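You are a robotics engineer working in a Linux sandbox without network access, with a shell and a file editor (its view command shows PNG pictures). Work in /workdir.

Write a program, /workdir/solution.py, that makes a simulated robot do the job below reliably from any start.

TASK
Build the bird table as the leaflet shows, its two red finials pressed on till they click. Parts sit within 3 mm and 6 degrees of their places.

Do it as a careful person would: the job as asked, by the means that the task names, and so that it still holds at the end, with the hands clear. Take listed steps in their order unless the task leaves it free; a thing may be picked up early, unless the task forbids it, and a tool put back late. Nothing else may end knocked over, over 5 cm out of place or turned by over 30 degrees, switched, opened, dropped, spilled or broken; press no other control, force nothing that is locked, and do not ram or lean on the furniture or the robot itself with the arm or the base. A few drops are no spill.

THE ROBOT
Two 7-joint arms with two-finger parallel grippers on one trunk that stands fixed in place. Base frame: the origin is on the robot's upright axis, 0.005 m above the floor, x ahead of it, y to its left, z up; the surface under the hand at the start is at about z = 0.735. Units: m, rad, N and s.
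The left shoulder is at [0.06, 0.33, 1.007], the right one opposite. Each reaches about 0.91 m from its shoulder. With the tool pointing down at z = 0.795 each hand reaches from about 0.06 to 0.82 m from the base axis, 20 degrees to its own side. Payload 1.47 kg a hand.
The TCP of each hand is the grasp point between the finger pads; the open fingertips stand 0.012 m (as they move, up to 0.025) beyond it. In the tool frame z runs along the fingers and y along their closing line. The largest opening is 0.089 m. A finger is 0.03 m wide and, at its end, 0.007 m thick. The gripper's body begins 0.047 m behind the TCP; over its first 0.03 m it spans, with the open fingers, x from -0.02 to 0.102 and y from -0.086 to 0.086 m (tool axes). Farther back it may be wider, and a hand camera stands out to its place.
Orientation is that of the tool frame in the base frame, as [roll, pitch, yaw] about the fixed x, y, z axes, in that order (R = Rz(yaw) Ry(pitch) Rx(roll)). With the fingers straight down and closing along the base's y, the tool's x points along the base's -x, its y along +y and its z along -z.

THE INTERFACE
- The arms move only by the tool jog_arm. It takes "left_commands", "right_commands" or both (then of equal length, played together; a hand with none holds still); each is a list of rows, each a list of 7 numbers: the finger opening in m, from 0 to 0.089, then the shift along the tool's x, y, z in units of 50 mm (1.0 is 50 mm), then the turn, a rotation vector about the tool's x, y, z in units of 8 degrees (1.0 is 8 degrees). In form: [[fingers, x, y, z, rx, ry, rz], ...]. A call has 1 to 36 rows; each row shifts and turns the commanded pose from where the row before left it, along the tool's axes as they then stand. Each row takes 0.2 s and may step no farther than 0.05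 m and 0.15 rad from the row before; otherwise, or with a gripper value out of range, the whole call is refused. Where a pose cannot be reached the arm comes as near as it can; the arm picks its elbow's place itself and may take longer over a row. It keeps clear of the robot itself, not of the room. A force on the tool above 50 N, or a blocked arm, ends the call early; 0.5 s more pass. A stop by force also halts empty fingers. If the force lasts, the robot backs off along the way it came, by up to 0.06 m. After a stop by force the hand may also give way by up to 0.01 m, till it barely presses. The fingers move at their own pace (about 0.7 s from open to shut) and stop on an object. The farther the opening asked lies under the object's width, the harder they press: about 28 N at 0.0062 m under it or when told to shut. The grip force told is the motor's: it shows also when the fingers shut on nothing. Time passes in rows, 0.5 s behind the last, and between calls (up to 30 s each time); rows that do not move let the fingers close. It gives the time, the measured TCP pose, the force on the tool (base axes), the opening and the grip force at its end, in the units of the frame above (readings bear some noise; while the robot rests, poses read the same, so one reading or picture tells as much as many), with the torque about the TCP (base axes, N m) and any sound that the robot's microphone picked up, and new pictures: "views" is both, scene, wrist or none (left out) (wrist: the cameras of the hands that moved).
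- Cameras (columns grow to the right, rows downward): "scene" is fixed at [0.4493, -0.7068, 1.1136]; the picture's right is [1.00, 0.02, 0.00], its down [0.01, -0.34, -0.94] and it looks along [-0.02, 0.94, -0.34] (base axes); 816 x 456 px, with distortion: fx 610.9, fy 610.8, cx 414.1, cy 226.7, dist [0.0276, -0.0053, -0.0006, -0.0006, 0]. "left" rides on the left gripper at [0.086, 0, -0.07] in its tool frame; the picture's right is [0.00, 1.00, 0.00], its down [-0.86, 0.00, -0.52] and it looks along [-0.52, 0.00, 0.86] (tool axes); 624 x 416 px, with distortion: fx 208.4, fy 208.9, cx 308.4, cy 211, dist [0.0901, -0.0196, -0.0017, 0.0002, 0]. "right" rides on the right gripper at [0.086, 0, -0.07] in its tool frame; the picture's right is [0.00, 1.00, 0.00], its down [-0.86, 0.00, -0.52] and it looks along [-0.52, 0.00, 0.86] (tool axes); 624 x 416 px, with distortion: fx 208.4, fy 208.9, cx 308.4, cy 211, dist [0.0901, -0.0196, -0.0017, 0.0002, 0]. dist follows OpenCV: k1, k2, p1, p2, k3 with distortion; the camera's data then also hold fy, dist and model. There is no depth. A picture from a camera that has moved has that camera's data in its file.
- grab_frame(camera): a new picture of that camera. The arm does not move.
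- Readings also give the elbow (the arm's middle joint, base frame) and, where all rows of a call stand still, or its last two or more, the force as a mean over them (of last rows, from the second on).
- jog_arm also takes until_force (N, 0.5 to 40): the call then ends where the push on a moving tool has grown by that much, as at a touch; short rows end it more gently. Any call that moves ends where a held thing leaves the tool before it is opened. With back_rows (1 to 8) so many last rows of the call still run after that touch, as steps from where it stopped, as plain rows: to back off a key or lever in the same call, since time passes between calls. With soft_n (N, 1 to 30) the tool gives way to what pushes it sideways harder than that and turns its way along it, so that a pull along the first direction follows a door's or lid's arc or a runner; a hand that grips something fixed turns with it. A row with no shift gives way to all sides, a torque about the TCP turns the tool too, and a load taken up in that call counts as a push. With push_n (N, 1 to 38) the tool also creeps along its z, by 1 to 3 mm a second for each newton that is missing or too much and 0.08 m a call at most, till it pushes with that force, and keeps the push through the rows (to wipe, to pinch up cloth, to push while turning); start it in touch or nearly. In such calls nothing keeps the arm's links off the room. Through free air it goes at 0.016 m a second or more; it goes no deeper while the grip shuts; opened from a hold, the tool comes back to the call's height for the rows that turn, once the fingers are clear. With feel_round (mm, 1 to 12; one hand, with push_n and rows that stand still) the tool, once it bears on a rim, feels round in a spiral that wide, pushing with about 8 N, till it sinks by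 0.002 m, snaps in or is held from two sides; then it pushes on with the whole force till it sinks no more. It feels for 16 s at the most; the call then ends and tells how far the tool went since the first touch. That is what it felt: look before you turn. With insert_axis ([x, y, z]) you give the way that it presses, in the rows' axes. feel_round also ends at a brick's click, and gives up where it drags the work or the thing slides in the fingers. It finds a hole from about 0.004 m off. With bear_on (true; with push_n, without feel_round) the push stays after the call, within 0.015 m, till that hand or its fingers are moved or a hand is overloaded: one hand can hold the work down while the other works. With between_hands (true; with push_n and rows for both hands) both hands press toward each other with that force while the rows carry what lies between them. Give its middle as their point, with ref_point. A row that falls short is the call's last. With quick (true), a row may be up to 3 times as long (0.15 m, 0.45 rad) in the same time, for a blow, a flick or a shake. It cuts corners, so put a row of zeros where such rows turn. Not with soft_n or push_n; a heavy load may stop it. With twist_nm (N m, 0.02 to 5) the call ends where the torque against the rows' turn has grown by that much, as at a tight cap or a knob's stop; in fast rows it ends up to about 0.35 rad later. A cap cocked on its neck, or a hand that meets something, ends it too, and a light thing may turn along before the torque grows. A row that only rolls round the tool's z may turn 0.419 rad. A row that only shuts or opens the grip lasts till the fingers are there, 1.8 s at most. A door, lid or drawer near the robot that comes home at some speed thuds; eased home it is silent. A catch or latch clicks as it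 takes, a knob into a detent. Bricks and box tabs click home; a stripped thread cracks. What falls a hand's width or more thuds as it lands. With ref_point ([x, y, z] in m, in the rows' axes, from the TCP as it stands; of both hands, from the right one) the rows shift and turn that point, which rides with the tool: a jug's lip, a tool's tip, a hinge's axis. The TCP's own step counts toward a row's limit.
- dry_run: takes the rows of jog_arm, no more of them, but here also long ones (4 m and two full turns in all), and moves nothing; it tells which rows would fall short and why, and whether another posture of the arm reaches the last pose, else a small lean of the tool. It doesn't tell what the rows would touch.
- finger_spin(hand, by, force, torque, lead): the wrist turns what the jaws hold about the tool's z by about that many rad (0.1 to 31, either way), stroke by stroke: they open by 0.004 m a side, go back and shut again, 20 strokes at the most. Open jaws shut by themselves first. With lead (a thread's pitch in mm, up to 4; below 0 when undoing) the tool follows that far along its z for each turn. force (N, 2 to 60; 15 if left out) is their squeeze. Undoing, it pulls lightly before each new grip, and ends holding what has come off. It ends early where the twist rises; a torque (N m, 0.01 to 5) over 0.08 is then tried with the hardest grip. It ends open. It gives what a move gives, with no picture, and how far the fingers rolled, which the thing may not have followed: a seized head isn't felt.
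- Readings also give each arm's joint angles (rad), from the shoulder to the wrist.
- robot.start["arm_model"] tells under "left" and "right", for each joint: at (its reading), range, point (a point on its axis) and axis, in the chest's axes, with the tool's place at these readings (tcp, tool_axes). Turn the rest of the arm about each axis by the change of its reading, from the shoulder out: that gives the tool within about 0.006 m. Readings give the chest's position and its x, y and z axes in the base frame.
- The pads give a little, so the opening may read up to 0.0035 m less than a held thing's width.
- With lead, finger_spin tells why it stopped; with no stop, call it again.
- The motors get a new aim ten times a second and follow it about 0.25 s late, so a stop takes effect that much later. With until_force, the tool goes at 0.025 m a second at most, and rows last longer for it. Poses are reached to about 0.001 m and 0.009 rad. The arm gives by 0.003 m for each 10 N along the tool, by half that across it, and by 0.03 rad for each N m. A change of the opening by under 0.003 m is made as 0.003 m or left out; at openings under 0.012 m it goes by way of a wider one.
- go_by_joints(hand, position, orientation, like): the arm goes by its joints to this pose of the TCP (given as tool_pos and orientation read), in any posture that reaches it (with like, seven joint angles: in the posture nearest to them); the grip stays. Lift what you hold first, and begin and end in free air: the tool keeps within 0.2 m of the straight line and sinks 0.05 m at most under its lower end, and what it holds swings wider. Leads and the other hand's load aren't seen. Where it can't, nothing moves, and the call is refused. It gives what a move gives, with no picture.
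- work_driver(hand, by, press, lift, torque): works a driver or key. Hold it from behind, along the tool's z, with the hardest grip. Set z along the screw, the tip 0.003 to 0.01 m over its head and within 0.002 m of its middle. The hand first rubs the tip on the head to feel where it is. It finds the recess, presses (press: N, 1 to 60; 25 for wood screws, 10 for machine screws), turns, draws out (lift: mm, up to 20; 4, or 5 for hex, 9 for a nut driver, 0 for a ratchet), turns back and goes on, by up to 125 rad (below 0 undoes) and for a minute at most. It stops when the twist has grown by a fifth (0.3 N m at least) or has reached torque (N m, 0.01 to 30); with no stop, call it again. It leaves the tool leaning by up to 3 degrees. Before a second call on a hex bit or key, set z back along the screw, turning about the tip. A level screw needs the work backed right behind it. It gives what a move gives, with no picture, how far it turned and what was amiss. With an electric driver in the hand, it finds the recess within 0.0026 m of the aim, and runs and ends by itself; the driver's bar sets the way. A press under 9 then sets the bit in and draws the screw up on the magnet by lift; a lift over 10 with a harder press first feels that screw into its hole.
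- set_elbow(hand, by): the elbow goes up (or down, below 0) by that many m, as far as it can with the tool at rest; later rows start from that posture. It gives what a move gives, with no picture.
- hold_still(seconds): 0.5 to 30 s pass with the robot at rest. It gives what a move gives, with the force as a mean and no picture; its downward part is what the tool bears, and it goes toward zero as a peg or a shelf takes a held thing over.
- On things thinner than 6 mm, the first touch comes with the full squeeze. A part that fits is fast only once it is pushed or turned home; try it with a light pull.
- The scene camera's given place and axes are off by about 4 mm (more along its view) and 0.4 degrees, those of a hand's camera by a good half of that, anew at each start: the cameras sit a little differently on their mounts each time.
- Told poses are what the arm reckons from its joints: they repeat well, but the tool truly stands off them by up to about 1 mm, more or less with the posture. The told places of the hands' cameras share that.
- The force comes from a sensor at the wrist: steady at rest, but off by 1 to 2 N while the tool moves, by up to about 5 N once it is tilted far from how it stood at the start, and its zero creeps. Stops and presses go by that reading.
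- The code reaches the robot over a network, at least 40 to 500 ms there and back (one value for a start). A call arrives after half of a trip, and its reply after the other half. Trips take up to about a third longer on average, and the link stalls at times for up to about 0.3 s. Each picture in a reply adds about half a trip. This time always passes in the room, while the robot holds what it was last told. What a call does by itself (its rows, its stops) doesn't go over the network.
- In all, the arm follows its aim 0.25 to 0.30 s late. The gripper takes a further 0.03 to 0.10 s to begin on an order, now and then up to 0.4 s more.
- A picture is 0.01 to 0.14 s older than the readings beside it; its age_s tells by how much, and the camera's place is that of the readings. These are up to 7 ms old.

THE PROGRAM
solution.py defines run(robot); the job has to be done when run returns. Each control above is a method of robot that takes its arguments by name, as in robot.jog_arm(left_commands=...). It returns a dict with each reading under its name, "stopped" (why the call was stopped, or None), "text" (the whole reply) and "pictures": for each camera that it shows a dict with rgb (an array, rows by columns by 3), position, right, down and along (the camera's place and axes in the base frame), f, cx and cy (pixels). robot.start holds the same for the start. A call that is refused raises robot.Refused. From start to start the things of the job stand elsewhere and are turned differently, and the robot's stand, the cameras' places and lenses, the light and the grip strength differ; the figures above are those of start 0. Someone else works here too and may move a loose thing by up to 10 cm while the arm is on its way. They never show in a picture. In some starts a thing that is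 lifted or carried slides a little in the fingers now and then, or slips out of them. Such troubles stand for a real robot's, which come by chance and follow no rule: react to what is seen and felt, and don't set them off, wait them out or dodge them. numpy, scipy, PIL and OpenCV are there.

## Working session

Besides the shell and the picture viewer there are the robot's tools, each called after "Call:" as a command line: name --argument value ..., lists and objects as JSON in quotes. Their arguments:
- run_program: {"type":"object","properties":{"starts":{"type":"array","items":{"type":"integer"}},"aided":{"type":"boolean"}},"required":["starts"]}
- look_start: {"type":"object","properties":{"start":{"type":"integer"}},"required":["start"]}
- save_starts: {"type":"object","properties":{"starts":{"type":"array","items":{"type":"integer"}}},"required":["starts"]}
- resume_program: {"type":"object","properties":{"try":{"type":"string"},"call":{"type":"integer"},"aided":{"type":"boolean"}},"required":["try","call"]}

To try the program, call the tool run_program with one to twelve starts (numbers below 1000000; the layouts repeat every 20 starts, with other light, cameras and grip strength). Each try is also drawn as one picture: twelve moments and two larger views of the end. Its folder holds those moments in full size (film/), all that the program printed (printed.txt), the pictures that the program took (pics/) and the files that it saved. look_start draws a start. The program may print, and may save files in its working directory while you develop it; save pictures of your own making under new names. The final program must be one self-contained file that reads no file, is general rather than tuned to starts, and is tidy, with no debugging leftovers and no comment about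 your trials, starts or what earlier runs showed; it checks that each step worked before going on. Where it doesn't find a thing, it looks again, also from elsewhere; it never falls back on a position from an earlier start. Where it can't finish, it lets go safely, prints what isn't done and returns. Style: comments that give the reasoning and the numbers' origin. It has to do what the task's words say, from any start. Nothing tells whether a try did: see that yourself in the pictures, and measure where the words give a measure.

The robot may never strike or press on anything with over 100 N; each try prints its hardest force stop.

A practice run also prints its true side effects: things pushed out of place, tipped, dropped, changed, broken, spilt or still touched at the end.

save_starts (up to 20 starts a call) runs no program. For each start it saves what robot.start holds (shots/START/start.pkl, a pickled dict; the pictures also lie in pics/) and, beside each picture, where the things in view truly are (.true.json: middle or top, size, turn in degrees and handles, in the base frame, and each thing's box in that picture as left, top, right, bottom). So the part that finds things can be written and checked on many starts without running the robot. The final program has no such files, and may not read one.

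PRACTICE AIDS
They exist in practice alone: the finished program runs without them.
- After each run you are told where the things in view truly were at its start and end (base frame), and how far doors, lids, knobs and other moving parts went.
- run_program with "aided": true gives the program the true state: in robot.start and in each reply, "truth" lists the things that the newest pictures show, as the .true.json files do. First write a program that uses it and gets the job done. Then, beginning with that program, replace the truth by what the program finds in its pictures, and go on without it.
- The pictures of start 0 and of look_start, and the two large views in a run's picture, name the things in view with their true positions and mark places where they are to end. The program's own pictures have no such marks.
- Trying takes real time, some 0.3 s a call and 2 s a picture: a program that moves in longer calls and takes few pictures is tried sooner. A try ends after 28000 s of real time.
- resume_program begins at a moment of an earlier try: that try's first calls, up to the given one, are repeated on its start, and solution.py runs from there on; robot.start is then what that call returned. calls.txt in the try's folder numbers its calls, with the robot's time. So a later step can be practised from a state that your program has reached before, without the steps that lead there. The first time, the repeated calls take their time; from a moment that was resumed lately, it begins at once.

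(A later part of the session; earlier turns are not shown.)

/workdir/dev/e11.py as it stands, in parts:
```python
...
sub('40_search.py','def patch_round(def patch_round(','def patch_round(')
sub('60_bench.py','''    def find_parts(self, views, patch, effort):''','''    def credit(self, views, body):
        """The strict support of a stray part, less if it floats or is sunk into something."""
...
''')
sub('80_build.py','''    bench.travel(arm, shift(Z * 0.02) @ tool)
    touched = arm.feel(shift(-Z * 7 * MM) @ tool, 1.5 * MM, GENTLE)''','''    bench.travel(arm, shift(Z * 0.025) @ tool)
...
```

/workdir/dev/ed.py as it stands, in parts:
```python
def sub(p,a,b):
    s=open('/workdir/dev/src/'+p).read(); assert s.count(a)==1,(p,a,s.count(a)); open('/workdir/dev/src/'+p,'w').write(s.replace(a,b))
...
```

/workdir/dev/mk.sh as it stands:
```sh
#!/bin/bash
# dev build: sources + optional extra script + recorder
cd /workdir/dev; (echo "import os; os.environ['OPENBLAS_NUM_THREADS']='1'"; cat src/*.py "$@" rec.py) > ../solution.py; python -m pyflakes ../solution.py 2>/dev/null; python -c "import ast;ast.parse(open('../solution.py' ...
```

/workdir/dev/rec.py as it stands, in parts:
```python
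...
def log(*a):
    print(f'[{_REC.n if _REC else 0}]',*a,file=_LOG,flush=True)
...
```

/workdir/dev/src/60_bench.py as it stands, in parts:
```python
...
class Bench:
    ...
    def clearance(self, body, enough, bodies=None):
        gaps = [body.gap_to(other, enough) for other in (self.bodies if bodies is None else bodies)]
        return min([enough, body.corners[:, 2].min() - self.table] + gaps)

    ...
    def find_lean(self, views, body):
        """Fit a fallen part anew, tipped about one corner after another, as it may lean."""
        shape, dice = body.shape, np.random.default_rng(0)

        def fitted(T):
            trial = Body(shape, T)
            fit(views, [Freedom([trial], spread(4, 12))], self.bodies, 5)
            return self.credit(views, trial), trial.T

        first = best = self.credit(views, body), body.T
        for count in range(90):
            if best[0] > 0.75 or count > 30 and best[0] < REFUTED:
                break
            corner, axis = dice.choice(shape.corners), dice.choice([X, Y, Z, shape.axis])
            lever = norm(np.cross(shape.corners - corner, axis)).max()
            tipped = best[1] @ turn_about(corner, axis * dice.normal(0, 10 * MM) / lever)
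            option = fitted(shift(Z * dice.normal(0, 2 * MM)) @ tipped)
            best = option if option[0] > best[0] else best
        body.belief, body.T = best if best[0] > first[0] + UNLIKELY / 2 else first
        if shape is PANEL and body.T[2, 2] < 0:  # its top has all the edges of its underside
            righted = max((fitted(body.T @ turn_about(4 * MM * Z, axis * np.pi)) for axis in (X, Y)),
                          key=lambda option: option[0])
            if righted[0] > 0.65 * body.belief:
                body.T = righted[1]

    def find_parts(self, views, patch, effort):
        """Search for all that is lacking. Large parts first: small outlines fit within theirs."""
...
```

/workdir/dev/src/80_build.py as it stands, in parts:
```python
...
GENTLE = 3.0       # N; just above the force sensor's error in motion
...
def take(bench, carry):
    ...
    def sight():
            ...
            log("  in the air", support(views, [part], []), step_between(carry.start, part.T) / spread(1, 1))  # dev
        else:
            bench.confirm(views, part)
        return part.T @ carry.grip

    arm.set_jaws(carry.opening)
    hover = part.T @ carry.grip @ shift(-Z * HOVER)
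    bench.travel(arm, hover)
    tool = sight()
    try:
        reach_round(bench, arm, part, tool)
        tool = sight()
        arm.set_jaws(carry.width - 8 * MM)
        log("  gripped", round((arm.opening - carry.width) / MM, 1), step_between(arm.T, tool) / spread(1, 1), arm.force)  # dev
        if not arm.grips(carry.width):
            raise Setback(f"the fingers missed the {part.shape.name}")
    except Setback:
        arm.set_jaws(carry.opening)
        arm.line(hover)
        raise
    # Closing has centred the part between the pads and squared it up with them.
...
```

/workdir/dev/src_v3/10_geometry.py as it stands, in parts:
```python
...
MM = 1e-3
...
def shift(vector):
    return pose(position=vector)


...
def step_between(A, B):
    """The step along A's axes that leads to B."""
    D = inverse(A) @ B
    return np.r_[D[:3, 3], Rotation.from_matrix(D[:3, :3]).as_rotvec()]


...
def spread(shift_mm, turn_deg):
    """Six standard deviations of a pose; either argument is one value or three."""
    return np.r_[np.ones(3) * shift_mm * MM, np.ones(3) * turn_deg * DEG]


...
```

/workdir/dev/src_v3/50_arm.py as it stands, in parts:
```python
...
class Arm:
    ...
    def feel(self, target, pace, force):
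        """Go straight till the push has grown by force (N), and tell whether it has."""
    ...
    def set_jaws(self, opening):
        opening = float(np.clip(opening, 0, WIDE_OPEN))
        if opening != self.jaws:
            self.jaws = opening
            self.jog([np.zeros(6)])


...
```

```bash
cd /workdir/runs; grep -h "gripped" 019_*/log.txt 018_*/log.txt | tr -s ' ' | sed 's/\[ /[/g' | python3 -c "
import sys,re,numpy as np
R=[]
for l in sys.stdin:
    m=re.findall(r'\[([^\]]*)\]',l)
    R.append([float(x) for x in m[1].split()])
R=np.array(R); print(len(R)); print(np.percentile(R,[0,1,5,50,95,99,100],axis=0).round(2))
"; grep -h "touched" 019_*/log.txt 018_*/log.txt | head -40
```

```text
500
[[-1.11 -1.25 -4.89 -1.13 -0.67 -3.11]
 [-0.87 -0.75 -2.17 -0.54 -0.59 -0.59]
 [-0.61 -0.5  -1.6  -0.35 -0.4  -0.31]
 [ 0.02  0.05 -0.32  0.   -0.03  0.02]
 [ 0.95  0.63  0.51  0.29  0.25  0.27]
 [ 1.39  0.96  0.96  0.45  0.4   0.52]
 [ 2.44  1.84  1.55  0.86  0.53  1.1 ]]
[300]   touched [ 0.59  0.14 -3.47  0.09 -0.05 -0.03] room 3.75 error 0.3
[332]   touched [ 0.54 -0.15 -3.69  0.   -0.12  0.05] room 3.0 error -0.7
[561]   touched [ 2.12 -0.29 -3.11  0.11 -0.08  0.14] room 3.25 error -0.5
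[618]   touched [ 1.29 -0.59 -1.2  -0.14  0.02  0.15] room 1.5 error -0.3
[644]   touched [-0.27  0.34 -3.44 -0.09  0.12  0.11] room 4.0 error 0.6
[498]   touched [ 0.95  0.19 -4.99  0.23  0.12 -0.06] room 4.0 error -1.1
[297]   touched [ 1.31  0.29 -4.11 -0.11  0.27  0.15] room 3.5 error -0.8
[499]   touched [-0.41  0.52 -2.24  0.06 -0.12 -0.14] room 2.0 error -0.2
[85]   touched [ 0.22 -0.01 -2.93 -0.06  0.16 -0.15] room 2.25 error -0.7
[556]   touched [-0.2   0.35 -3.17  0.08  0.1  -0.14] room 3.0 error -0.2
[582]   touched [ 0.27  0.39 -3.51 -0.11 -0.16  0.12] room 3.5 error -0.0
[840]   touched [ 1.13  0.92 -3.86  0.02  0.07 -0.07] room 3.25 error -0.8
[863]   touched [ 1.38 -0.05 -0.62  0.1  -0.15 -0.07] room 1.5 error 0.1
[886]   touched [ 1.55 -0.32 -1.63 -0.11 -0.02  0.07] room 1.75 error -0.5
[909]   touched [-0.33 -0.43 -4.13  0.09  0.   -0.07] room 4.0 error -0.1
[1164]   touched [-0.25 -0.39 -3.91  0.21  0.    0.11] room 4.0 error 0.1
[298]   touched [ 0.36  0.58 -2.75  0.04  0.    0.14] room 3.0 error 0.3
[470]   touched [-0.42 -0.1  -3.03 -0.12 -0.02  0.17] room 2.75 error -0.3
[498]   touched [ 1.12 -0.41 -0.66 -0.21 -0.09 -0.1 ] room 2.0 error 0.7
[552]   touched [ 1.08  0.06 -0.66  0.05 -0.2  -0.03] room 2.0 error 0.8
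[546]   touched [ 0.15  0.48 -2.39  0.1   0.04  0.1 ] room 2.75 error 0.4
[613]   touched [-0.31  0.21 -1.94  0.1  -0.22  0.16] room 2.25 error 0.3
[659]   touched [ 1.56  0.16 -1.48  0.08  0.2  -0.05] room 1.5 error -0.6
[682]   touched [ 0.19 -0.03 -3.63 -0.02 -0.11 -0.02] room 4.0 error 0.4
[336]   touched [-0.36 -0.29 -3.89 -0.07 -0.05 -0.08] room 3.5 error -0.4
[511]   touched [-1.52  0.05 -1.4  -0.09 -0.1  -0.06] room 2.25 error 0.2
[535]   touched [ 0.06  0.32 -3.86  0.09 -0.11 -0.13] room 4.0 error 0.1
[569]   touched [-1.45  0.18 -1.42 -0.24 -0.13 -0.14] room 2.0 error -0.0
[287]   touched [-0.36  0.7  -4.04  0.19 -0.1   0.07] room 3.25 error -0.8
[534]   touched [ 0.23  0.37 -3.39  0.21 -0.08  0.08] room 3.5 error 0.1
[561]   touched [ 1.29 -0.2  -1.41 -0.32 -0.05  0.  ] room 2.25 error 0.4
[584]   touched [ 0.04 -0.02 -4.71  0.04  0.06 -0.03] room 4.0 error -0.7
[619]   touched [ 0.44  0.06 -4.    0.05  0.11 -0.3 ] room 4.0 error -0.0
[318]   touched [-0.11  0.13 -3.61 -0.04 -0.01  0.07] room 4.0 error 0.4
[345]   touched [-0.02  0.3  -3.87  0.06  0.06 -0.02] room 4.0 error 0.1
[372]   touched [ 0.3   0.19 -2.96 -0.03 -0.02 -0.23] room 1.5 error -1.5
[450]   touched [ 0.02 -0.02 -4.67  0.17 -0.06 -0.08] room 3.5 error -1.2
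[553]   touched [ 1.65  0.03 -4.37 -0.02 -0.02 -0.07] room 3.0 error -1.6
[598]   touched [ 2.91  0.16 -1.84 -0.05 -0.22  0.12] room 2.25 error -1.2
[622]   touched [-0.52  0.62 -3.47  0.09  0.    0.05] room 3.75 error 0.3
```

```bash
cd /workdir/dev; cat ed.py; cat > e12.py <<'EOF'
from ed import *
sub('80_build','''        tool = sight()
        arm.set_jaws(carry.width - 8 * MM)''','''        tool = sight()
        if step_between(arm.T, tool)[2] > 1.2 * MM:  # from close up it proves to lie deeper
            log("  deeper", step_between(arm.T, tool) / spread(1, 1))  # dev
            arm.feel(tool, 1 * MM, GENTLE)
        arm.set_jaws(carry.width - 8 * MM)''')
sub('60_bench','''            if righted[0] > 0.65 * body.belief:
                body.T = righted[1]
''','''            if righted[0] > 0.65 * body.belief:
                body.T = righted[1]
        body.T = shift(-Z * max(self.clearance(body, 3 * MM), 0)) @ body.T  # it cannot float
''')
EOF
python e12.py; ./mk.sh; cat src/35_fit.py | sed -n 1,109p
```

```text
def sub(p,a,b):
    s=open('/workdir/dev/src/'+p).read(); assert s.count(a)==1,(p,a,s.count(a)); open('/workdir/dev/src/'+p,'w').write(s.replace(a,b))
def between(p,a,b,new):
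    s=open('/workdir/dev/src/'+p).read(); i=s.index(a); j=s.index(b,i+1) if b else len(s); open('/workdir/dev/src/'+p,'w').write(s[:i]+new+s[j:])
class Freedom:
    """Bodies that may move as one in a fit, by sigma along the axes of frame."""

    def __init__(self, bodies, sigma, frame=None):
        self.bodies, self.sigma = bodies, sigma
        self.frame = shift(bodies[0].centre) if frame is None else frame
        self.step = np.zeros(6)
        self.origins = [inverse(self.frame) @ body.T for body in bodies]

    def apply(self):
        for body, origin in zip(self.bodies, self.origins):
            body.T = nudged(self.frame, self.step) @ origin


def resting(body):
    """The freedom of a thing at rest. Only long ones tilt, by lying on a rail or an edge."""
    tilt = 0.05 if body.shape.is_round and abs(body.T[2, 2]) > 0.999 else 2
    return Freedom([body], spread(5, (tilt, tilt, 2 + 0.3 / body.shape.radius)))


EDGE_NOISE = 0.6  # px; single points scatter by 0.25, but those along one edge err together


def fit(views, freedoms, scenery, reach=6, calibrate=False):
    """Move bodies until their edges lie on the pictures' edges, from up to reach px away.

    With calibrate, the errors of the cameras' mounts and of the arms' poses are fitted too.
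    """
    unknowns = {id(free.step): (free.step, free.sigma) for free in freedoms}
    for view in views if calibrate else []:
        unknowns[id(view.mount)] = (view.mount, spread(3, 0.3))
        unknowns[id(view.slack)] = (view.slack, spread(0.3, 0.05))
    columns = {key: np.arange(6) + 6 * i for i, key in enumerate(unknowns)}
    stiffness = np.concatenate([sigma for _, sigma in unknowns.values()]) ** -2.0
    tolerance = reach * 0.6
    while tolerance > 0.45:
        equations = []
        for view, free in itertools.product(views, freedoms):
            for body in free.bodies:
                trace = Trace(view, body, scenery, max(2, round(tolerance / 0.6)))
                if not len(trace):
                    continue
                frame = body.seen_at(view) @ inverse(body.T) @ nudged(free.frame, free.step)
                J, keys = trace.leverage(frame), [free.step]
                if calibrate:
                    camera = -trace.leverage(view.T)
                    J = np.hstack([J, camera, camera * (body.hand is None)])
                    keys += [view.mount, view.slack]
                equations.append((trace, J, np.concatenate([columns[id(key)] for key in keys])))
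        so_far = np.concatenate([value for value, _ in unknowns.values()])
        change = np.zeros(len(so_far))
        for _ in range(3):
            H, g = np.diag(stiffness), -stiffness * so_far
            for trace, J, index in equations:
                expected = J @ change[index]
                miss, weight = trace.match(expected, max(tolerance, 0.7))
                weighted = J.T * weight / EDGE_NOISE ** 2
                H[np.ix_(index, index)] += weighted @ J
                g[index] += weighted @ (miss + expected)
            change = np.linalg.solve(H, g)
            tolerance *= 0.8
        for key, (value, _) in unknowns.items():
            value += change[columns[key]]
        for free in freedoms:
            free.apply()


def has_colour(rgb, colour):
    """Generous tests, as the light, the cameras and the paint all vary."""
    r, g, b = np.moveaxis(rgb + 4.0, -1, 0)
    return {"red": r > 1.55 * g,
            "blue": b > 1.12 * r,
            "green": (g > 1.04 * r) & (g > b),
            "white": (r < 1.45 * b) & (g > 100),
            "wood": (r > 1.03 * b) & (r > 0.98 * g),
            "grey": r < 1.4 * b}[colour]


CONVINCING = 0.45  # support: real things get 0.5 to 0.9, chance under 0.4
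REFUTED = 0.28     # what is left to a thing that is not quite there; by the strict measure, chance
GONE = 0.14        # less than even a post seen end-on in the shade gets
UNLIKELY = 0.08    # how much better an odd pose must fit to be believed


def support(views, bodies, scenery, strict=False):
    """How well the pictures bear bodies out (0 to 1), and how many whole views of one they hold.

    Any long edge will pass for a part's side, so strict asks as much of its ends and shoulders.
    """
    agreed, asked, shown = np.zeros(2), np.zeros(2), 0.0
    for view, body in itertools.product(views, bodies):
        trace = Trace(view, body, scenery, 2)
        if len(trace) < 6:
            continue
        weight = trace.match(0, 1.0)[1]
        if not body.hand:  # from so close, a glossy rim shows the colours that it mirrors
            inside = sample(view.rgb, (trace.pixels - 2 * trace.normals)[None])[0]
            weight *= np.where(has_colour(inside, body.shape.colour), 1, 0.3)
        # Two faces that meet in a crease are often lit alike, so a missing crease says little.
        counts = np.where(trace.kinds == CREASE, 0.3, 1)
        crosswise = np.abs(unit(trace.gain) @ body.seen_at(view)[:3, :3] @ body.shape.axis) > 0.35
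        agreed += np.bincount(crosswise, weight * counts, 2)
        asked += np.bincount(crosswise, counts, 2)
        shown += len(trace) / trace.possible
    if strict:
        return np.sqrt(np.prod(agreed / (asked + 2))), shown
    return agreed.sum() / (asked.sum() + 2), shown

Traceback (most recent call last):
  File "/workdir/dev/e12.py", line 2, in <module>
    sub('80_build','''        tool = sight()
    ~~~^^^^^^^^^^^^^^^^^^^^^^^^^^^^^^^^^^^^^
  File "/workdir/dev/ed.py", line 2, in sub
    s=open('/workdir/dev/src/'+p).read(); assert s.count(a)==1,(p,a,s.count(a)); open('/workdir/dev/src/'+p,'w').write(s.replace(a,b))
      ~~~~^^^^^^^^^^^^^^^^^^^^^^^
FileNotFoundError: [Errno 2] No such file or directory: '/workdir/dev/src/80_build'
```

```bash
cd /workdir/dev; sed -i "s/'80_build'/'80_build.py'/; s/'60_bench'/'60_bench.py'/" e12.py; python e12.py && ./mk.sh; df -h /workdir | tail -1; du -sh /workdir/runs; free -m
```

```text
/dev/vda        252G  6.2G   75G   8% /
4.6G	/workdir/runs
               total        used        free      shared  buff/cache   available
Mem:            3984         335        3469          13         431        3649
Swap:              0           0           0
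```

Call:
run_program --starts '[112,113,114,115,116,117,118,119,120,121,122,123]'

```text
start 112: the program ran to its end; ended at 1213 s after 700 calls; force stops 0; side effects: none; picture: runs/031_start112/film.png
truly, at the start (base frame, m): bird table floor middle [0.573, 0.258, 0.752], turned 79.0 degrees; long rim slat middle [0.356, 0.009, 0.769], turned -82.0 degrees; short rim slat middle [0.376, -0.127, 0.769], turned -82.0 degrees; long rim slat middle [0.399, 0.015, 0.769], turned -82.0 degrees; short rim slat middle [0.438, -0.088, 0.769], turned -174.0 degrees; blue seed dish middle [0.501, -0.168, 0.767], turned -14.0 degrees; apple peg middle [0.565, -0.155, 0.79], turned -82.0 degrees; turned post middle [0.325, 0.384, 0.82], turned -82.0 degrees; turned post middle [0.394, 0.394, 0.82], turned -82.0 degrees; turned post middle [0.463, 0.404, 0.82], turned -82.0 degrees; turned post middle [0.533, 0.414, 0.82], turned -82.0 degrees; wall plate beam middle [0.546, 0.004, 0.762], turned -82.0 degrees; bird table gable middle [0.445, 0.011, 0.776], turned 8.0 degrees; green roof panel middle [0.31, 0.543, 0.764], turned -82.0 degrees; wall plate beam middle [0.596, 0.011, 0.762], turned -82.0 degrees; bird table gable middle [0.494, 0.019, 0.776], turned 8.0 degrees
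truly, at the end (base frame, m): bird table floor middle [0.574, 0.256, 0.752], turned 80.0 degrees; long rim slat middle [0.511, 0.267, 0.768], turned -100.0 degrees; short rim slat middle [0.559, 0.168, 0.768], turned -10.0 degrees; long rim slat middle [0.638, 0.244, 0.768], turned 80.0 degrees; short rim slat middle [0.59, 0.343, 0.768], turned -10.0 degrees; blue seed dish middle [0.569, 0.226, 0.768], turned -160.0 degrees; turned post middle [0.506, 0.187, 0.812], turned 66.0 degrees; turned post middle [0.643, 0.325, 0.812], turned -60.0 degrees; turned post middle [0.534, 0.344, 0.812], turned -33.0 degrees; turned post middle [0.615, 0.167, 0.812], turned -109.0 degrees; wall plate beam middle [0.521, 0.265, 0.859], turned 80.0 degrees; bird table gable middle [0.589, 0.335, 0.888], turned 80.0 degrees; green roof panel middle [0.521, 0.266, 0.896], turned -100.0 degrees; wall plate beam middle [0.629, 0.246, 0.859], turned 80.0 degrees; bird table gable middle [0.561, 0.177, 0.888], turned 80.0 degrees; green roof panel middle [0.629, 0.246, 0.896], turned 80.0 degrees
Looking again: the wall plate has slid in the fingers.
Looking again: the wall plate slipped out of the fingers.
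Looking again: the wall plate has been moved.
Looking again: the ridge cap slipped out of the fingers.
The bird table is built, and both finials have clicked.

start 113: the program ran to its end; ended at 1259 s after 634 calls; force stops 0; side effects: none; picture: runs/031_start113/film.png
truly, at the start (base frame, m): bird table floor middle [0.575, 0.303, 0.739], turned 8.0 degrees; long rim slat middle [0.369, 0.04, 0.756], turned -79.0 degrees; short rim slat middle [0.413, -0.099, 0.756], turned 107.0 degrees; long rim slat middle [0.411, 0.049, 0.756], turned -79.0 degrees; short rim slat middle [0.437, -0.086, 0.756], turned -79.0 degrees; blue seed dish middle [0.519, -0.096, 0.754], turned -48.0 degrees; apple peg middle [0.585, -0.113, 0.778], turned -79.0 degrees; turned post middle [0.34, 0.435, 0.807], turned -76.0 degrees; turned post middle [0.408, 0.452, 0.807], turned -76.0 degrees; turned post middle [0.476, 0.469, 0.807], turned -76.0 degrees; turned post middle [0.543, 0.486, 0.807], turned -76.0 degrees; wall plate beam middle [0.558, 0.045, 0.749], turned -79.0 degrees; bird table gable middle [0.457, 0.047, 0.763], turned 11.0 degrees; green roof panel middle [0.299, 0.596, 0.751], turned 101.0 degrees; wall plate beam middle [0.607, 0.054, 0.749], turned -79.0 degrees; bird table gable middle [0.506, 0.057, 0.763], turned 11.0 degrees
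truly, at the end (base frame, m): bird table floor middle [0.578, 0.302, 0.739], turned 9.0 degrees; long rim slat middle [0.569, 0.365, 0.755], turned 9.0 degrees; short rim slat middle [0.49, 0.289, 0.755], turned -81.0 degrees; long rim slat middle [0.587, 0.239, 0.755], turned 9.0 degrees; short rim slat middle [0.666, 0.316, 0.755], turned -82.0 degrees; blue seed dish middle [0.549, 0.298, 0.755], turned -83.0 degrees; apple peg middle [0.616, 0.308, 0.771], turned -118.0 degrees; turned post middle [0.491, 0.345, 0.799], turned 20.0 degrees; turned post middle [0.666, 0.26, 0.799], turned -115.0 degrees; turned post middle [0.508, 0.236, 0.799], turned -6.0 degrees; turned post middle [0.649, 0.369, 0.799], turned 87.0 degrees; wall plate beam middle [0.587, 0.248, 0.846], turned 9.0 degrees; bird table gable middle [0.5, 0.291, 0.876], turned -171.0 degrees; green roof panel middle [0.587, 0.249, 0.883], turned 9.0 degrees; wall plate beam middle [0.57, 0.357, 0.846], turned 9.0 degrees; bird table gable middle [0.658, 0.315, 0.876], turned 9.0 degrees
The bird table is built, and both finials have clicked.

start 114: the program ran to its end; ended at 1293 s after 679 calls; force stops 0; side effects: none; picture: runs/031_start114/film.png
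truly, at the start (base frame, m): bird table floor middle [0.592, -0.011, 0.75], turned 31.0 degrees; long rim slat middle [0.378, -0.211, 0.767], turned -95.0 degrees; short rim slat middle [0.366, -0.347, 0.767], turned -95.0 degrees; long rim slat middle [0.421, -0.214, 0.767], turned -95.0 degrees; short rim slat middle [0.409, -0.351, 0.767], turned -95.0 degrees; blue seed dish middle [0.474, -0.415, 0.765], turned 38.0 degrees; apple peg middle [0.544, -0.418, 0.788], turned -95.0 degrees; turned post middle [0.438, 0.194, 0.818], turned -92.0 degrees; turned post middle [0.508, 0.191, 0.818], turned -92.0 degrees; turned post middle [0.578, 0.188, 0.818], turned -92.0 degrees; turned post middle [0.648, 0.185, 0.818], turned -92.0 degrees; wall plate beam middle [0.562, -0.259, 0.76], turned -95.0 degrees; bird table gable middle [0.465, -0.228, 0.773], turned -5.0 degrees; green roof panel middle [0.453, 0.354, 0.762], turned -92.0 degrees; wall plate beam middle [0.612, -0.263, 0.76], turned -95.0 degrees; bird table gable middle [0.515, -0.233, 0.773], turned -5.0 degrees
truly, at the end (base frame, m): bird table floor middle [0.593, -0.012, 0.75], turned 31.0 degrees; long rim slat middle [0.559, 0.043, 0.766], turned -149.0 degrees; long rim slat middle [0.626, -0.066, 0.766], turned 32.0 degrees; short rim slat middle [0.517, -0.058, 0.766], turned 122.0 degrees; blue seed dish middle [0.567, -0.027, 0.766], turned -179.0 degrees; apple peg middle [0.625, 0.008, 0.781], turned -123.0 degrees; turned post middle [0.553, -0.1, 0.81], turned -109.0 degrees; turned post middle [0.496, -0.006, 0.81], turned -121.0 degrees; wall plate beam middle [0.564, 0.036, 0.856], turned 31.0 degrees; bird table gable middle [0.525, -0.053, 0.886], turned -149.0 degrees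; green roof panel middle [0.622, -0.058, 0.894], turned 31.0 degrees; wall plate beam middle [0.622, -0.059, 0.856], turned 31.0 degrees; bird table gable middle [0.662, 0.03, 0.886], turned 31.0 degrees; green roof panel middle [0.565, 0.036, 0.894], turned -149.0 degrees; ridge beam middle [0.594, -0.011, 0.913], turned 32.0 degrees; white ridge capping middle [0.594, -0.011, 0.922], turned -148.0 degrees
Looking again: the right arm fell short.
The bird table is built, and both finials have clicked.

start 115: the program ran to its end; ended at 1239 s after 675 calls; force stops 0; side effects: none; picture: runs/031_start115/film.png
truly, at the start (base frame, m): bird table floor middle [0.51, 0.325, 0.751], turned -171.0 degrees; long rim slat middle [0.34, 0.071, 0.768], turned -76.0 degrees; short rim slat middle [0.374, -0.062, 0.768], turned -76.0 degrees; long rim slat middle [0.382, 0.082, 0.768], turned -76.0 degrees; short rim slat middle [0.428, -0.022, 0.768], turned 179.0 degrees; blue seed dish middle [0.491, -0.073, 0.767], turned -76.0 degrees; apple peg middle [0.565, -0.07, 0.79], turned -76.0 degrees; turned post middle [0.312, 0.47, 0.819], turned -73.0 degrees; turned post middle [0.379, 0.49, 0.819], turned -73.0 degrees; turned post middle [0.446, 0.509, 0.819], turned -73.0 degrees; turned post middle [0.513, 0.529, 0.819], turned -73.0 degrees; wall plate beam middle [0.529, 0.086, 0.761], turned -76.0 degrees; bird table gable middle [0.428, 0.083, 0.775], turned 14.0 degrees; green roof panel middle [0.274, 0.625, 0.763], turned -73.0 degrees; wall plate beam middle [0.578, 0.098, 0.761], turned -76.0 degrees; bird table gable middle [0.476, 0.095, 0.775], turned 14.0 degrees
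truly, at the end (base frame, m): bird table floor middle [0.511, 0.322, 0.751], turned -171.0 degrees; long rim slat middle [0.522, 0.258, 0.767], turned 9.0 degrees; short rim slat middle [0.599, 0.336, 0.767], turned -81.0 degrees; long rim slat middle [0.501, 0.385, 0.767], turned 9.0 degrees; short rim slat middle [0.424, 0.308, 0.767], turned -81.0 degrees; blue seed dish middle [0.541, 0.327, 0.768], turned 128.0 degrees; apple peg middle [0.474, 0.316, 0.783], turned 56.0 degrees; turned post middle [0.424, 0.363, 0.811], turned 25.0 degrees; turned post middle [0.441, 0.255, 0.811], turned -15.0 degrees; turned post middle [0.599, 0.281, 0.811], turned -145.0 degrees; turned post middle [0.582, 0.389, 0.811], turned -128.0 degrees; wall plate beam middle [0.503, 0.376, 0.858], turned 9.0 degrees; bird table gable middle [0.591, 0.335, 0.888], turned 9.0 degrees; green roof panel middle [0.504, 0.376, 0.896], turned -171.0 degrees; wall plate beam middle [0.52, 0.267, 0.858], turned 9.0 degrees; bird table gable middle [0.433, 0.309, 0.888], turned -171.0 degrees
Looking again: the finial has been moved.
The bird table is built, and both finials have clicked.

start 116: the program ran to its end; ended at 2034 s after 916 calls; force stops 0; side effects: none; picture: runs/031_start116/film.png
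truly, at the start (base frame, m): bird table floor middle [0.514, 0.201, 0.741], turned 37.0 degrees; long rim slat middle [0.337, -0.035, 0.758], turned -93.0 degrees; short rim slat middle [0.331, -0.172, 0.758], turned -93.0 degrees; long rim slat middle [0.38, -0.037, 0.758], turned -93.0 degrees; short rim slat middle [0.374, -0.174, 0.758], turned -93.0 degrees; blue seed dish middle [0.44, -0.217, 0.757], turned -93.0 degrees; apple peg middle [0.511, -0.235, 0.78], turned -93.0 degrees; turned post middle [0.384, 0.396, 0.809], turned -89.0 degrees; turned post middle [0.454, 0.397, 0.809], turned -89.0 degrees; turned post middle [0.524, 0.398, 0.809], turned -89.0 degrees; turned post middle [0.594, 0.4, 0.809], turned -89.0 degrees; wall plate beam middle [0.523, -0.075, 0.751], turned -93.0 degrees; bird table gable middle [0.425, -0.049, 0.765], turned -3.0 degrees; green roof panel middle [0.389, 0.556, 0.753], turned -89.0 degrees; wall plate beam middle [0.573, -0.078, 0.751], turned -93.0 degrees; bird table gable middle [0.475, -0.051, 0.765], turned -3.0 degrees
truly, at the end (base frame, m): bird table floor middle [0.513, 0.201, 0.741], turned 38.0 degrees; long rim slat middle [0.474, 0.251, 0.757], turned -142.0 degrees; short rim slat middle [0.583, 0.256, 0.757], turned -52.0 degrees; long rim slat middle [0.553, 0.151, 0.757], turned 38.0 degrees; short rim slat middle [0.443, 0.146, 0.757], turned -52.0 degrees; blue seed dish middle [0.489, 0.182, 0.758], turned -8.0 degrees; apple peg middle [0.543, 0.224, 0.773], turned -71.0 degrees; turned post middle [0.416, 0.195, 0.801], turned 137.0 degrees; turned post middle [0.542, 0.294, 0.801], turned -24.0 degrees; turned post middle [0.484, 0.108, 0.801], turned 15.0 degrees; turned post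 middle [0.61, 0.207, 0.801], turned -63.0 degrees; wall plate beam middle [0.479, 0.244, 0.848], turned 38.0 degrees; bird table gable middle [0.451, 0.151, 0.878], turned 38.0 degrees; green roof panel middle [0.548, 0.158, 0.886], turned 38.0 degrees; wall plate beam middle [0.548, 0.158, 0.848], turned 38.0 degrees; bird table gable middle [0.577, 0.25, 0.878], turned 38.0 degrees
Looking again: the seed dish has slid in the fingers.
Looking again: the wall plate slipped out of the fingers.
Looking again: the fingers missed the wall plate.
Looking again: no way was found to bring the ridge cap to its place.
Looking again: no way was found to bring the ridge cap to its place.
Looking again: the finial has been moved.
The bird table is built, and both finials have clicked.

start 117: the program ran to its end; ended at 1134 s after 619 calls; force stops 0; side effects: none; picture: runs/031_start117/film.png
truly, at the start (base frame, m): bird table floor middle [0.621, 0.077, 0.744], turned 166.0 degrees; long rim slat middle [0.473, -0.116, 0.761], turned -94.0 degrees; short rim slat middle [0.464, -0.253, 0.761], turned -94.0 degrees; long rim slat middle [0.516, -0.119, 0.761], turned -94.0 degrees; short rim slat middle [0.578, -0.239, 0.761], turned -169.0 degrees; blue seed dish middle [0.572, -0.3, 0.759], turned -94.0 degrees; apple peg middle [0.643, -0.319, 0.783], turned -94.0 degrees; turned post middle [0.499, 0.251, 0.812], turned -89.0 degrees; turned post middle [0.569, 0.252, 0.812], turned -89.0 degrees; turned post middle [0.639, 0.254, 0.812], turned -89.0 degrees; turned post middle [0.709, 0.256, 0.812], turned -89.0 degrees; wall plate beam middle [0.657, -0.16, 0.754], turned -94.0 degrees; bird table gable middle [0.56, -0.132, 0.768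], turned -4.0 degrees; green roof panel middle [0.503, 0.411, 0.756], turned -89.0 degrees; wall plate beam middle [0.707, -0.163, 0.754], turned -94.0 degrees; bird table gable middle [0.61, -0.135, 0.768], turned -4.0 degrees
truly, at the end (base frame, m): bird table floor middle [0.623, 0.076, 0.744], turned 166.0 degrees; long rim slat middle [0.638, 0.138, 0.76], turned -13.0 degrees; short rim slat middle [0.71, 0.055, 0.76], turned -104.0 degrees; long rim slat middle [0.608, 0.014, 0.76], turned -13.0 degrees; short rim slat middle [0.537, 0.097, 0.76], turned -104.0 degrees; blue seed dish middle [0.653, 0.069, 0.76], turned -125.0 degrees; apple peg middle [0.586, 0.084, 0.776], turned 83.0 degrees; turned post middle [0.688, 0.003, 0.804], turned -100.0 degrees; turned post middle [0.714, 0.11, 0.804], turned -51.0 degrees; turned post middle [0.532, 0.041, 0.804], turned 160.0 degrees; turned post middle [0.558, 0.148, 0.804], turned 166.0 degrees; wall plate beam middle [0.636, 0.129, 0.851], turned 166.0 degrees; bird table gable middle [0.701, 0.057, 0.88], turned -13.0 degrees; green roof panel middle [0.636, 0.129, 0.888], turned 167.0 degrees; wall plate beam middle [0.61, 0.022, 0.851], turned -14.0 degrees; bird table gable middle [0.545, 0.094, 0.88], turned 167.0 degrees
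Looking again: the seed dish has been moved.
Looking again: no way was found to bring the ridge cap to its place.
Looking again: no way was found to bring the ridge cap to its place.
Looking again: no way was found to bring the ridge cap to its place.
Looking again: no way was found to bring the ridge cap to its place.
Looking again: no way was found to bring the ridge cap to its place.
Looking again: no way was found to bring the ridge cap to its place.
Looking again: no way was found to bring the ridge cap to its place.
Looking again: no way was found to bring the ridge cap to its place.
Looking again: no way was found to bring the ridge cap to its place.
Looking again: no way was found to bring the ridge cap to its place.
Looking again: no way was found to bring the ridge cap to its place.
Looking again: no way was found to bring the ridge cap to its place.
Looking again: no way was found to bring the ridge cap to its place.
Looking again: no way was found to bring the ridge cap to its place.
Looking again: no way was found to bring the ridge cap to its place.
Stopped, as the ridge cap could not be brought into its place. Not done: 1 x ridge cap, 2 x finial

start 118: the program ran to its end; ended at 986 s after 611 calls; force stops 0; side effects: none; picture: runs/031_start118/film.png
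truly, at the start (base frame, m): bird table floor middle [0.516, 0.15, 0.753], turned 147.0 degrees; long rim slat middle [0.321, -0.099, 0.77], turned -89.0 degrees; short rim slat middle [0.324, -0.236, 0.77], turned -89.0 degrees; long rim slat middle [0.364, -0.098, 0.77], turned -89.0 degrees; short rim slat middle [0.367, -0.235, 0.77], turned -89.0 degrees; blue seed dish middle [0.436, -0.274, 0.769], turned -89.0 degrees; apple peg middle [0.509, -0.287, 0.792], turned -89.0 degrees; turned post middle [0.384, 0.357, 0.821], turned -95.0 degrees; turned post middle [0.454, 0.351, 0.821], turned -95.0 degrees; turned post middle [0.523, 0.345, 0.821], turned -95.0 degrees; turned post middle [0.593, 0.339, 0.821], turned -95.0 degrees; wall plate beam middle [0.509, -0.127, 0.763], turned -89.0 degrees; bird table gable middle [0.41, -0.107, 0.777], turned 1.0 degrees; green roof panel middle [0.406, 0.516, 0.765], turned -95.0 degrees; wall plate beam middle [0.559, -0.126, 0.763], turned -89.0 degrees; bird table gable middle [0.463, -0.071, 0.777], turned -179.0 degrees
truly, at the end (base frame, m): bird table floor middle [0.518, 0.15, 0.753], turned 147.0 degrees; long rim slat middle [0.483, 0.096, 0.769], turned -32.0 degrees; short rim slat middle [0.443, 0.197, 0.769], turned 57.0 degrees; long rim slat middle [0.553, 0.204, 0.769], turned -33.0 degrees; short rim slat middle [0.593, 0.101, 0.769], turned -122.0 degrees; blue seed dish middle [0.543, 0.133, 0.77], turned 99.0 degrees; apple peg middle [0.486, 0.17, 0.785], turned -33.0 degrees; turned post middle [0.421, 0.147, 0.813], turned 148.0 degrees; turned post middle [0.615, 0.153, 0.813], turned -46.0 degrees; turned post middle [0.555, 0.06, 0.813], turned -70.0 degrees; turned post middle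 [0.48, 0.239, 0.813], turned -21.0 degrees; wall plate beam middle [0.548, 0.196, 0.86], turned -33.0 degrees; bird table gable middle [0.586, 0.107, 0.89], turned -33.0 degrees; green roof panel middle [0.548, 0.196, 0.898], turned 147.0 degrees; wall plate beam middle [0.488, 0.103, 0.86], turned -33.0 degrees; bird table gable middle [0.451, 0.193, 0.89], turned -33.0 degrees
Looking again: go_by_joints was refused: it found no way there; nothing moved.
Looking again: the left arm fell short.
Looking again: the left arm fell short.
Looking again: the left arm fell short.
Looking again: the left arm fell short.
Looking again: the left arm fell short.
Looking again: the left arm fell short.
Looking again: the left arm fell short.
Looking again: the left arm fell short.
Looking again: the left arm fell short.
Looking again: the left arm fell short.
Looking again: the left arm fell short.
Looking again: the left arm fell short.
Looking again: the left arm fell short.
Looking again: the left arm fell short.
Looking again: the left arm fell short.
Looking again: the left arm fell short.
Looking again: the left arm fell short.
Looking again: the left arm fell short.
Looking again: the left arm fell short.
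Looking again: the left arm fell short.
Looking again: the left arm fell short.
Looking again: the left arm fell short.
Looking again: the left arm fell short.
Looking again: the left arm fell short.
Looking again: the left arm fell short.
Looking again: the left arm fell short.
Looking again: the left arm fell short.
Looking again: the left arm fell short.
Looking again: the left arm fell short.
Stopped, as the finial could not be brought into its place. Not done: 1 x finial
The left hand stays where it is: the left arm fell short.

start 119: the program ran to its end; ended at 1333 s after 691 calls; force stops 0; side effects: none; picture: runs/031_start119/film.png
truly, at the start (base frame, m): bird table floor middle [0.643, 0.196, 0.739], turned 115.0 degrees; long rim slat middle [0.453, -0.07, 0.756], turned -77.0 degrees; short rim slat middle [0.484, -0.204, 0.756], turned -77.0 degrees; long rim slat middle [0.495, -0.061, 0.756], turned -77.0 degrees; short rim slat middle [0.526, -0.194, 0.756], turned -77.0 degrees; blue seed dish middle [0.596, -0.226, 0.755], turned -72.0 degrees; apple peg middle [0.674, -0.216, 0.778], turned -77.0 degrees; turned post middle [0.386, 0.317, 0.807], turned -77.0 degrees; turned post middle [0.454, 0.332, 0.807], turned -77.0 degrees; turned post middle [0.523, 0.348, 0.807], turned -77.0 degrees; turned post middle [0.591, 0.364, 0.807], turned -77.0 degrees; wall plate beam middle [0.642, -0.059, 0.749], turned -77.0 degrees; bird table gable middle [0.523, -0.028, 0.763], turned 17.0 degrees; green roof panel middle [0.358, 0.474, 0.751], turned -77.0 degrees; wall plate beam middle [0.691, -0.048, 0.749], turned -77.0 degrees; bird table gable middle [0.589, -0.049, 0.763], turned 13.0 degrees
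truly, at the end (base frame, m): bird table floor middle [0.644, 0.196, 0.739], turned 115.0 degrees; long rim slat middle [0.702, 0.223, 0.755], turned 115.0 degrees; short rim slat middle [0.682, 0.115, 0.755], turned -155.0 degrees; long rim slat middle [0.586, 0.169, 0.755], turned -65.0 degrees; short rim slat middle [0.606, 0.277, 0.755], turned -155.0 degrees; blue seed dish middle [0.657, 0.169, 0.756], turned -80.0 degrees; apple peg middle [0.628, 0.23, 0.771], turned -33.0 degrees; turned post middle [0.561, 0.245, 0.799], turned 55.0 degrees; turned post middle [0.728, 0.147, 0.799], turned -40.0 degrees; turned post middle [0.629, 0.1, 0.799], turned -53.0 degrees; turned post middle [0.66, 0.292, 0.799], turned -62.0 degrees; bird table gable middle [0.679, 0.124, 0.876], turned -65.0 degrees; green roof panel middle [0.595, 0.173, 0.884], turned -65.0 degrees; wall plate beam middle [0.595, 0.173, 0.846], turned -65.0 degrees; bird table gable middle [0.611, 0.268, 0.876], turned 115.0 degrees; green roof panel middle [0.694, 0.219, 0.884], turned 115.0 degrees
Looking again: the fingers missed the seed dish.
The bird table is built, and both finials have clicked.

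start 120: the program ran to its end; ended at 1085 s after 671 calls; force stops 0; side effects: none; picture: runs/031_start120/film.png
truly, at the start (base frame, m): bird table floor middle [0.481, 0.227, 0.744], turned -39.0 degrees; long rim slat middle [0.353, -0.03, 0.761], turned -81.0 degrees; short rim slat middle [0.375, -0.166, 0.761], turned -81.0 degrees; long rim slat middle [0.396, -0.024, 0.761], turned -81.0 degrees; short rim slat middle [0.446, -0.126, 0.761], turned -169.0 degrees; blue seed dish middle [0.502, -0.183, 0.76], turned 20.0 degrees; apple peg middle [0.564, -0.192, 0.783], turned -81.0 degrees; turned post middle [0.34, 0.386, 0.812], turned -73.0 degrees; turned post middle [0.407, 0.406, 0.812], turned -73.0 degrees; turned post middle [0.474, 0.426, 0.812], turned -73.0 degrees; turned post middle [0.541, 0.447, 0.812], turned -73.0 degrees; wall plate beam middle [0.543, -0.033, 0.754], turned -81.0 degrees; bird table gable middle [0.442, -0.026, 0.768], turned 9.0 degrees; green roof panel middle [0.302, 0.541, 0.756], turned -73.0 degrees; wall plate beam middle [0.592, -0.025, 0.754], turned -81.0 degrees; bird table gable middle [0.491, -0.019, 0.768], turned 9.0 degrees
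truly, at the end (base frame, m): bird table floor middle [0.482, 0.226, 0.744], turned -38.0 degrees; long rim slat middle [0.522, 0.276, 0.76], turned -38.0 degrees; short rim slat middle [0.413, 0.281, 0.76], turned 52.0 degrees; long rim slat middle [0.443, 0.175, 0.76], turned -38.0 degrees; short rim slat middle [0.552, 0.17, 0.76], turned -128.0 degrees; blue seed dish middle [0.459, 0.245, 0.761], turned 135.0 degrees; apple peg middle [0.512, 0.202, 0.776], turned 14.0 degrees; turned post middle [0.385, 0.232, 0.804], turned 163.0 degrees; turned post middle [0.579, 0.219, 0.804], turned 7.0 degrees; turned post middle [0.511, 0.133, 0.804], turned 102.0 degrees; turned post middle [0.454, 0.318, 0.804], turned 17.0 degrees; wall plate beam middle [0.517, 0.269, 0.851], turned 142.0 degrees; bird table gable middle [0.545, 0.176, 0.881], turned -38.0 degrees; green roof panel middle [0.448, 0.182, 0.889], turned -38.0 degrees; wall plate beam middle [0.448, 0.183, 0.851], turned -38.0 degrees; bird table gable middle [0.42, 0.275, 0.881], turned 142.0 degrees
Looking again: the wall plate slipped out of the fingers.
The bird table is built, and both finials have clicked.

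start 121: the program ran to its end; ended at 1250 s after 631 calls; force stops 0; side effects: none; picture: runs/031_start121/film.png
truly, at the start (base frame, m): bird table floor middle [0.489, 0.17, 0.757], turned 120.0 degrees; long rim slat middle [0.398, -0.089, 0.774], turned -77.0 degrees; short rim slat middle [0.43, -0.222, 0.774], turned -77.0 degrees; long rim slat middle [0.44, -0.079, 0.774], turned -77.0 degrees; short rim slat middle [0.472, -0.212, 0.774], turned -77.0 degrees; blue seed dish middle [0.547, -0.235, 0.772], turned -77.0 degrees; apple peg middle [0.621, -0.233, 0.796], turned -77.0 degrees; turned post middle [0.351, 0.3, 0.825], turned -75.0 degrees; turned post middle [0.419, 0.318, 0.825], turned -75.0 degrees; turned post middle [0.486, 0.336, 0.825], turned -75.0 degrees; turned post middle [0.554, 0.355, 0.825], turned -75.0 degrees; wall plate beam middle [0.588, -0.077, 0.767], turned -77.0 degrees; bird table gable middle [0.486, -0.078, 0.781], turned 13.0 degrees; green roof panel middle [0.289, 0.527, 0.769], turned -83.0 degrees; wall plate beam middle [0.646, -0.078, 0.767], turned 98.0 degrees; bird table gable middle [0.535, -0.067, 0.781], turned 13.0 degrees
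truly, at the end (base frame, m): bird table floor middle [0.49, 0.17, 0.757], turned 120.0 degrees; long rim slat middle [0.545, 0.202, 0.773], turned 120.0 degrees; short rim slat middle [0.535, 0.093, 0.773], turned -150.0 degrees; long rim slat middle [0.435, 0.137, 0.773], turned -60.0 degrees; short rim slat middle [0.445, 0.247, 0.773], turned 30.0 degrees; blue seed dish middle [0.505, 0.144, 0.773], turned 114.0 degrees; apple peg middle [0.471, 0.202, 0.789], turned -51.0 degrees; turned post middle [0.402, 0.211, 0.817], turned -61.0 degrees; turned post middle [0.483, 0.073, 0.817], turned -39.0 degrees; turned post middle [0.497, 0.266, 0.817], turned -40.0 degrees; turned post middle [0.578, 0.128, 0.817], turned -26.0 degrees; wall plate beam middle [0.538, 0.197, 0.864], turned 120.0 degrees; bird table gable middle [0.45, 0.239, 0.894], turned 120.0 degrees; green roof panel middle [0.538, 0.197, 0.901], turned 120.0 degrees; wall plate beam middle [0.443, 0.142, 0.864], turned 120.0 degrees; bird table gable middle [0.531, 0.1, 0.894], turned -60.0 degrees
Looking again: the roof panel slipped out of the fingers.
The bird table is built, and both finials have clicked.

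start 122: the program ran to its end; ended at 914 s after 599 calls; force stops 0; side effects: none; picture: runs/031_start122/film.png
truly, at the start (base frame, m): bird table floor middle [0.54, 0.213, 0.741], turned -84.0 degrees; long rim slat middle [0.366, 0.003, 0.758], turned -89.0 degrees; short rim slat middle [0.367, -0.134, 0.758], turned -89.0 degrees; long rim slat middle [0.409, 0.004, 0.758], turned -89.0 degrees; short rim slat middle [0.41, -0.133, 0.758], turned -89.0 degrees; blue seed dish middle [0.479, -0.173, 0.756], turned -89.0 degrees; apple peg middle [0.551, -0.187, 0.779], turned -89.0 degrees; turned post middle [0.41, 0.376, 0.809], turned -91.0 degrees; turned post middle [0.48, 0.375, 0.809], turned -91.0 degrees; turned post middle [0.55, 0.375, 0.809], turned -91.0 degrees; turned post middle [0.62, 0.374, 0.809], turned -91.0 degrees; wall plate beam middle [0.553, -0.027, 0.751], turned -89.0 degrees; bird table gable middle [0.454, -0.006, 0.765], turned 1.0 degrees; green roof panel middle [0.42, 0.536, 0.753], turned -91.0 degrees; wall plate beam middle [0.603, -0.026, 0.751], turned -89.0 degrees; bird table gable middle [0.504, -0.005, 0.765], turned 1.0 degrees
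truly, at the end (base frame, m): bird table floor middle [0.54, 0.212, 0.741], turned -84.0 degrees; long rim slat middle [0.476, 0.205, 0.757], turned -84.0 degrees; short rim slat middle [0.55, 0.124, 0.757], turned 6.0 degrees; long rim slat middle [0.604, 0.219, 0.757], turned 96.0 degrees; short rim slat middle [0.53, 0.3, 0.757], turned 6.0 degrees; blue seed dish middle [0.537, 0.242, 0.757], turned 152.0 degrees; apple peg middle [0.544, 0.174, 0.772], turned 153.0 degrees; turned post middle [0.604, 0.139, 0.801], turned -147.0 degrees; turned post middle [0.476, 0.285, 0.801], turned -67.0 degrees; turned post middle [0.586, 0.298, 0.801], turned -152.0 degrees; turned post middle [0.494, 0.126, 0.801], turned -13.0 degrees; wall plate beam middle [0.485, 0.205, 0.848], turned -84.0 degrees; bird table gable middle [0.549, 0.132, 0.877], turned 96.0 degrees; green roof panel middle [0.595, 0.218, 0.885], turned 97.0 degrees; wall plate beam middle [0.595, 0.218, 0.848], turned 96.0 degrees; bird table gable middle [0.531, 0.291, 0.877], turned 97.0 degrees
The bird table is built, and both finials have clicked.

start 123: the program ran to its end; ended at 1124 s after 675 calls; force stops 0; side effects: none; picture: runs/031_start123/film.png
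truly, at the start (base frame, m): bird table floor middle [0.549, 0.126, 0.739], turned -171.0 degrees; long rim slat middle [0.332, -0.085, 0.756], turned -95.0 degrees; short rim slat middle [0.32, -0.221, 0.756], turned -95.0 degrees; long rim slat middle [0.375, -0.089, 0.756], turned -95.0 degrees; short rim slat middle [0.363, -0.225, 0.756], turned -95.0 degrees; blue seed dish middle [0.427, -0.271, 0.755], turned -95.0 degrees; apple peg middle [0.497, -0.293, 0.778], turned -95.0 degrees; turned post middle [0.401, 0.327, 0.807], turned -91.0 degrees; turned post middle [0.471, 0.326, 0.807], turned -91.0 degrees; turned post middle [0.541, 0.325, 0.807], turned -91.0 degrees; turned post middle [0.611, 0.324, 0.807], turned -91.0 degrees; wall plate beam middle [0.516, -0.134, 0.749], turned -95.0 degrees; bird table gable middle [0.416, -0.051, 0.763], turned -178.0 degrees; green roof panel middle [0.411, 0.487, 0.751], turned -91.0 degrees; wall plate beam middle [0.565, -0.138, 0.749], turned -95.0 degrees; bird table gable middle [0.469, -0.107, 0.763], turned -5.0 degrees
truly, at the end (base frame, m): bird table floor middle [0.549, 0.125, 0.739], turned -170.0 degrees; long rim slat middle [0.538, 0.188, 0.755], turned 10.0 degrees; short rim slat middle [0.461, 0.11, 0.755], turned 99.0 degrees; long rim slat middle [0.56, 0.062, 0.755], turned 10.0 degrees; short rim slat middle [0.637, 0.14, 0.755], turned -80.0 degrees; blue seed dish middle [0.579, 0.13, 0.756], turned 164.0 degrees; apple peg middle [0.512, 0.118, 0.771], turned 69.0 degrees; turned post middle [0.48, 0.057, 0.799], turned -156.0 degrees; turned post middle [0.619, 0.192, 0.799], turned -178.0 degrees; turned post middle [0.637, 0.084, 0.799], turned -79.0 degrees; turned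 post middle [0.461, 0.166, 0.799], turned -2.0 degrees; wall plate beam middle [0.54, 0.179, 0.846], turned 10.0 degrees; bird table gable middle [0.47, 0.111, 0.876], turned 10.0 degrees; green roof panel middle [0.558, 0.071, 0.884], turned 10.0 degrees; bird table gable middle [0.628, 0.138, 0.876], turned 10.0 degrees; green roof panel middle [0.539, 0.179, 0.884], turned -170.0 degrees
Looking again: the seed dish slipped out of the fingers.
The bird table is built, and both finials have clicked.
```

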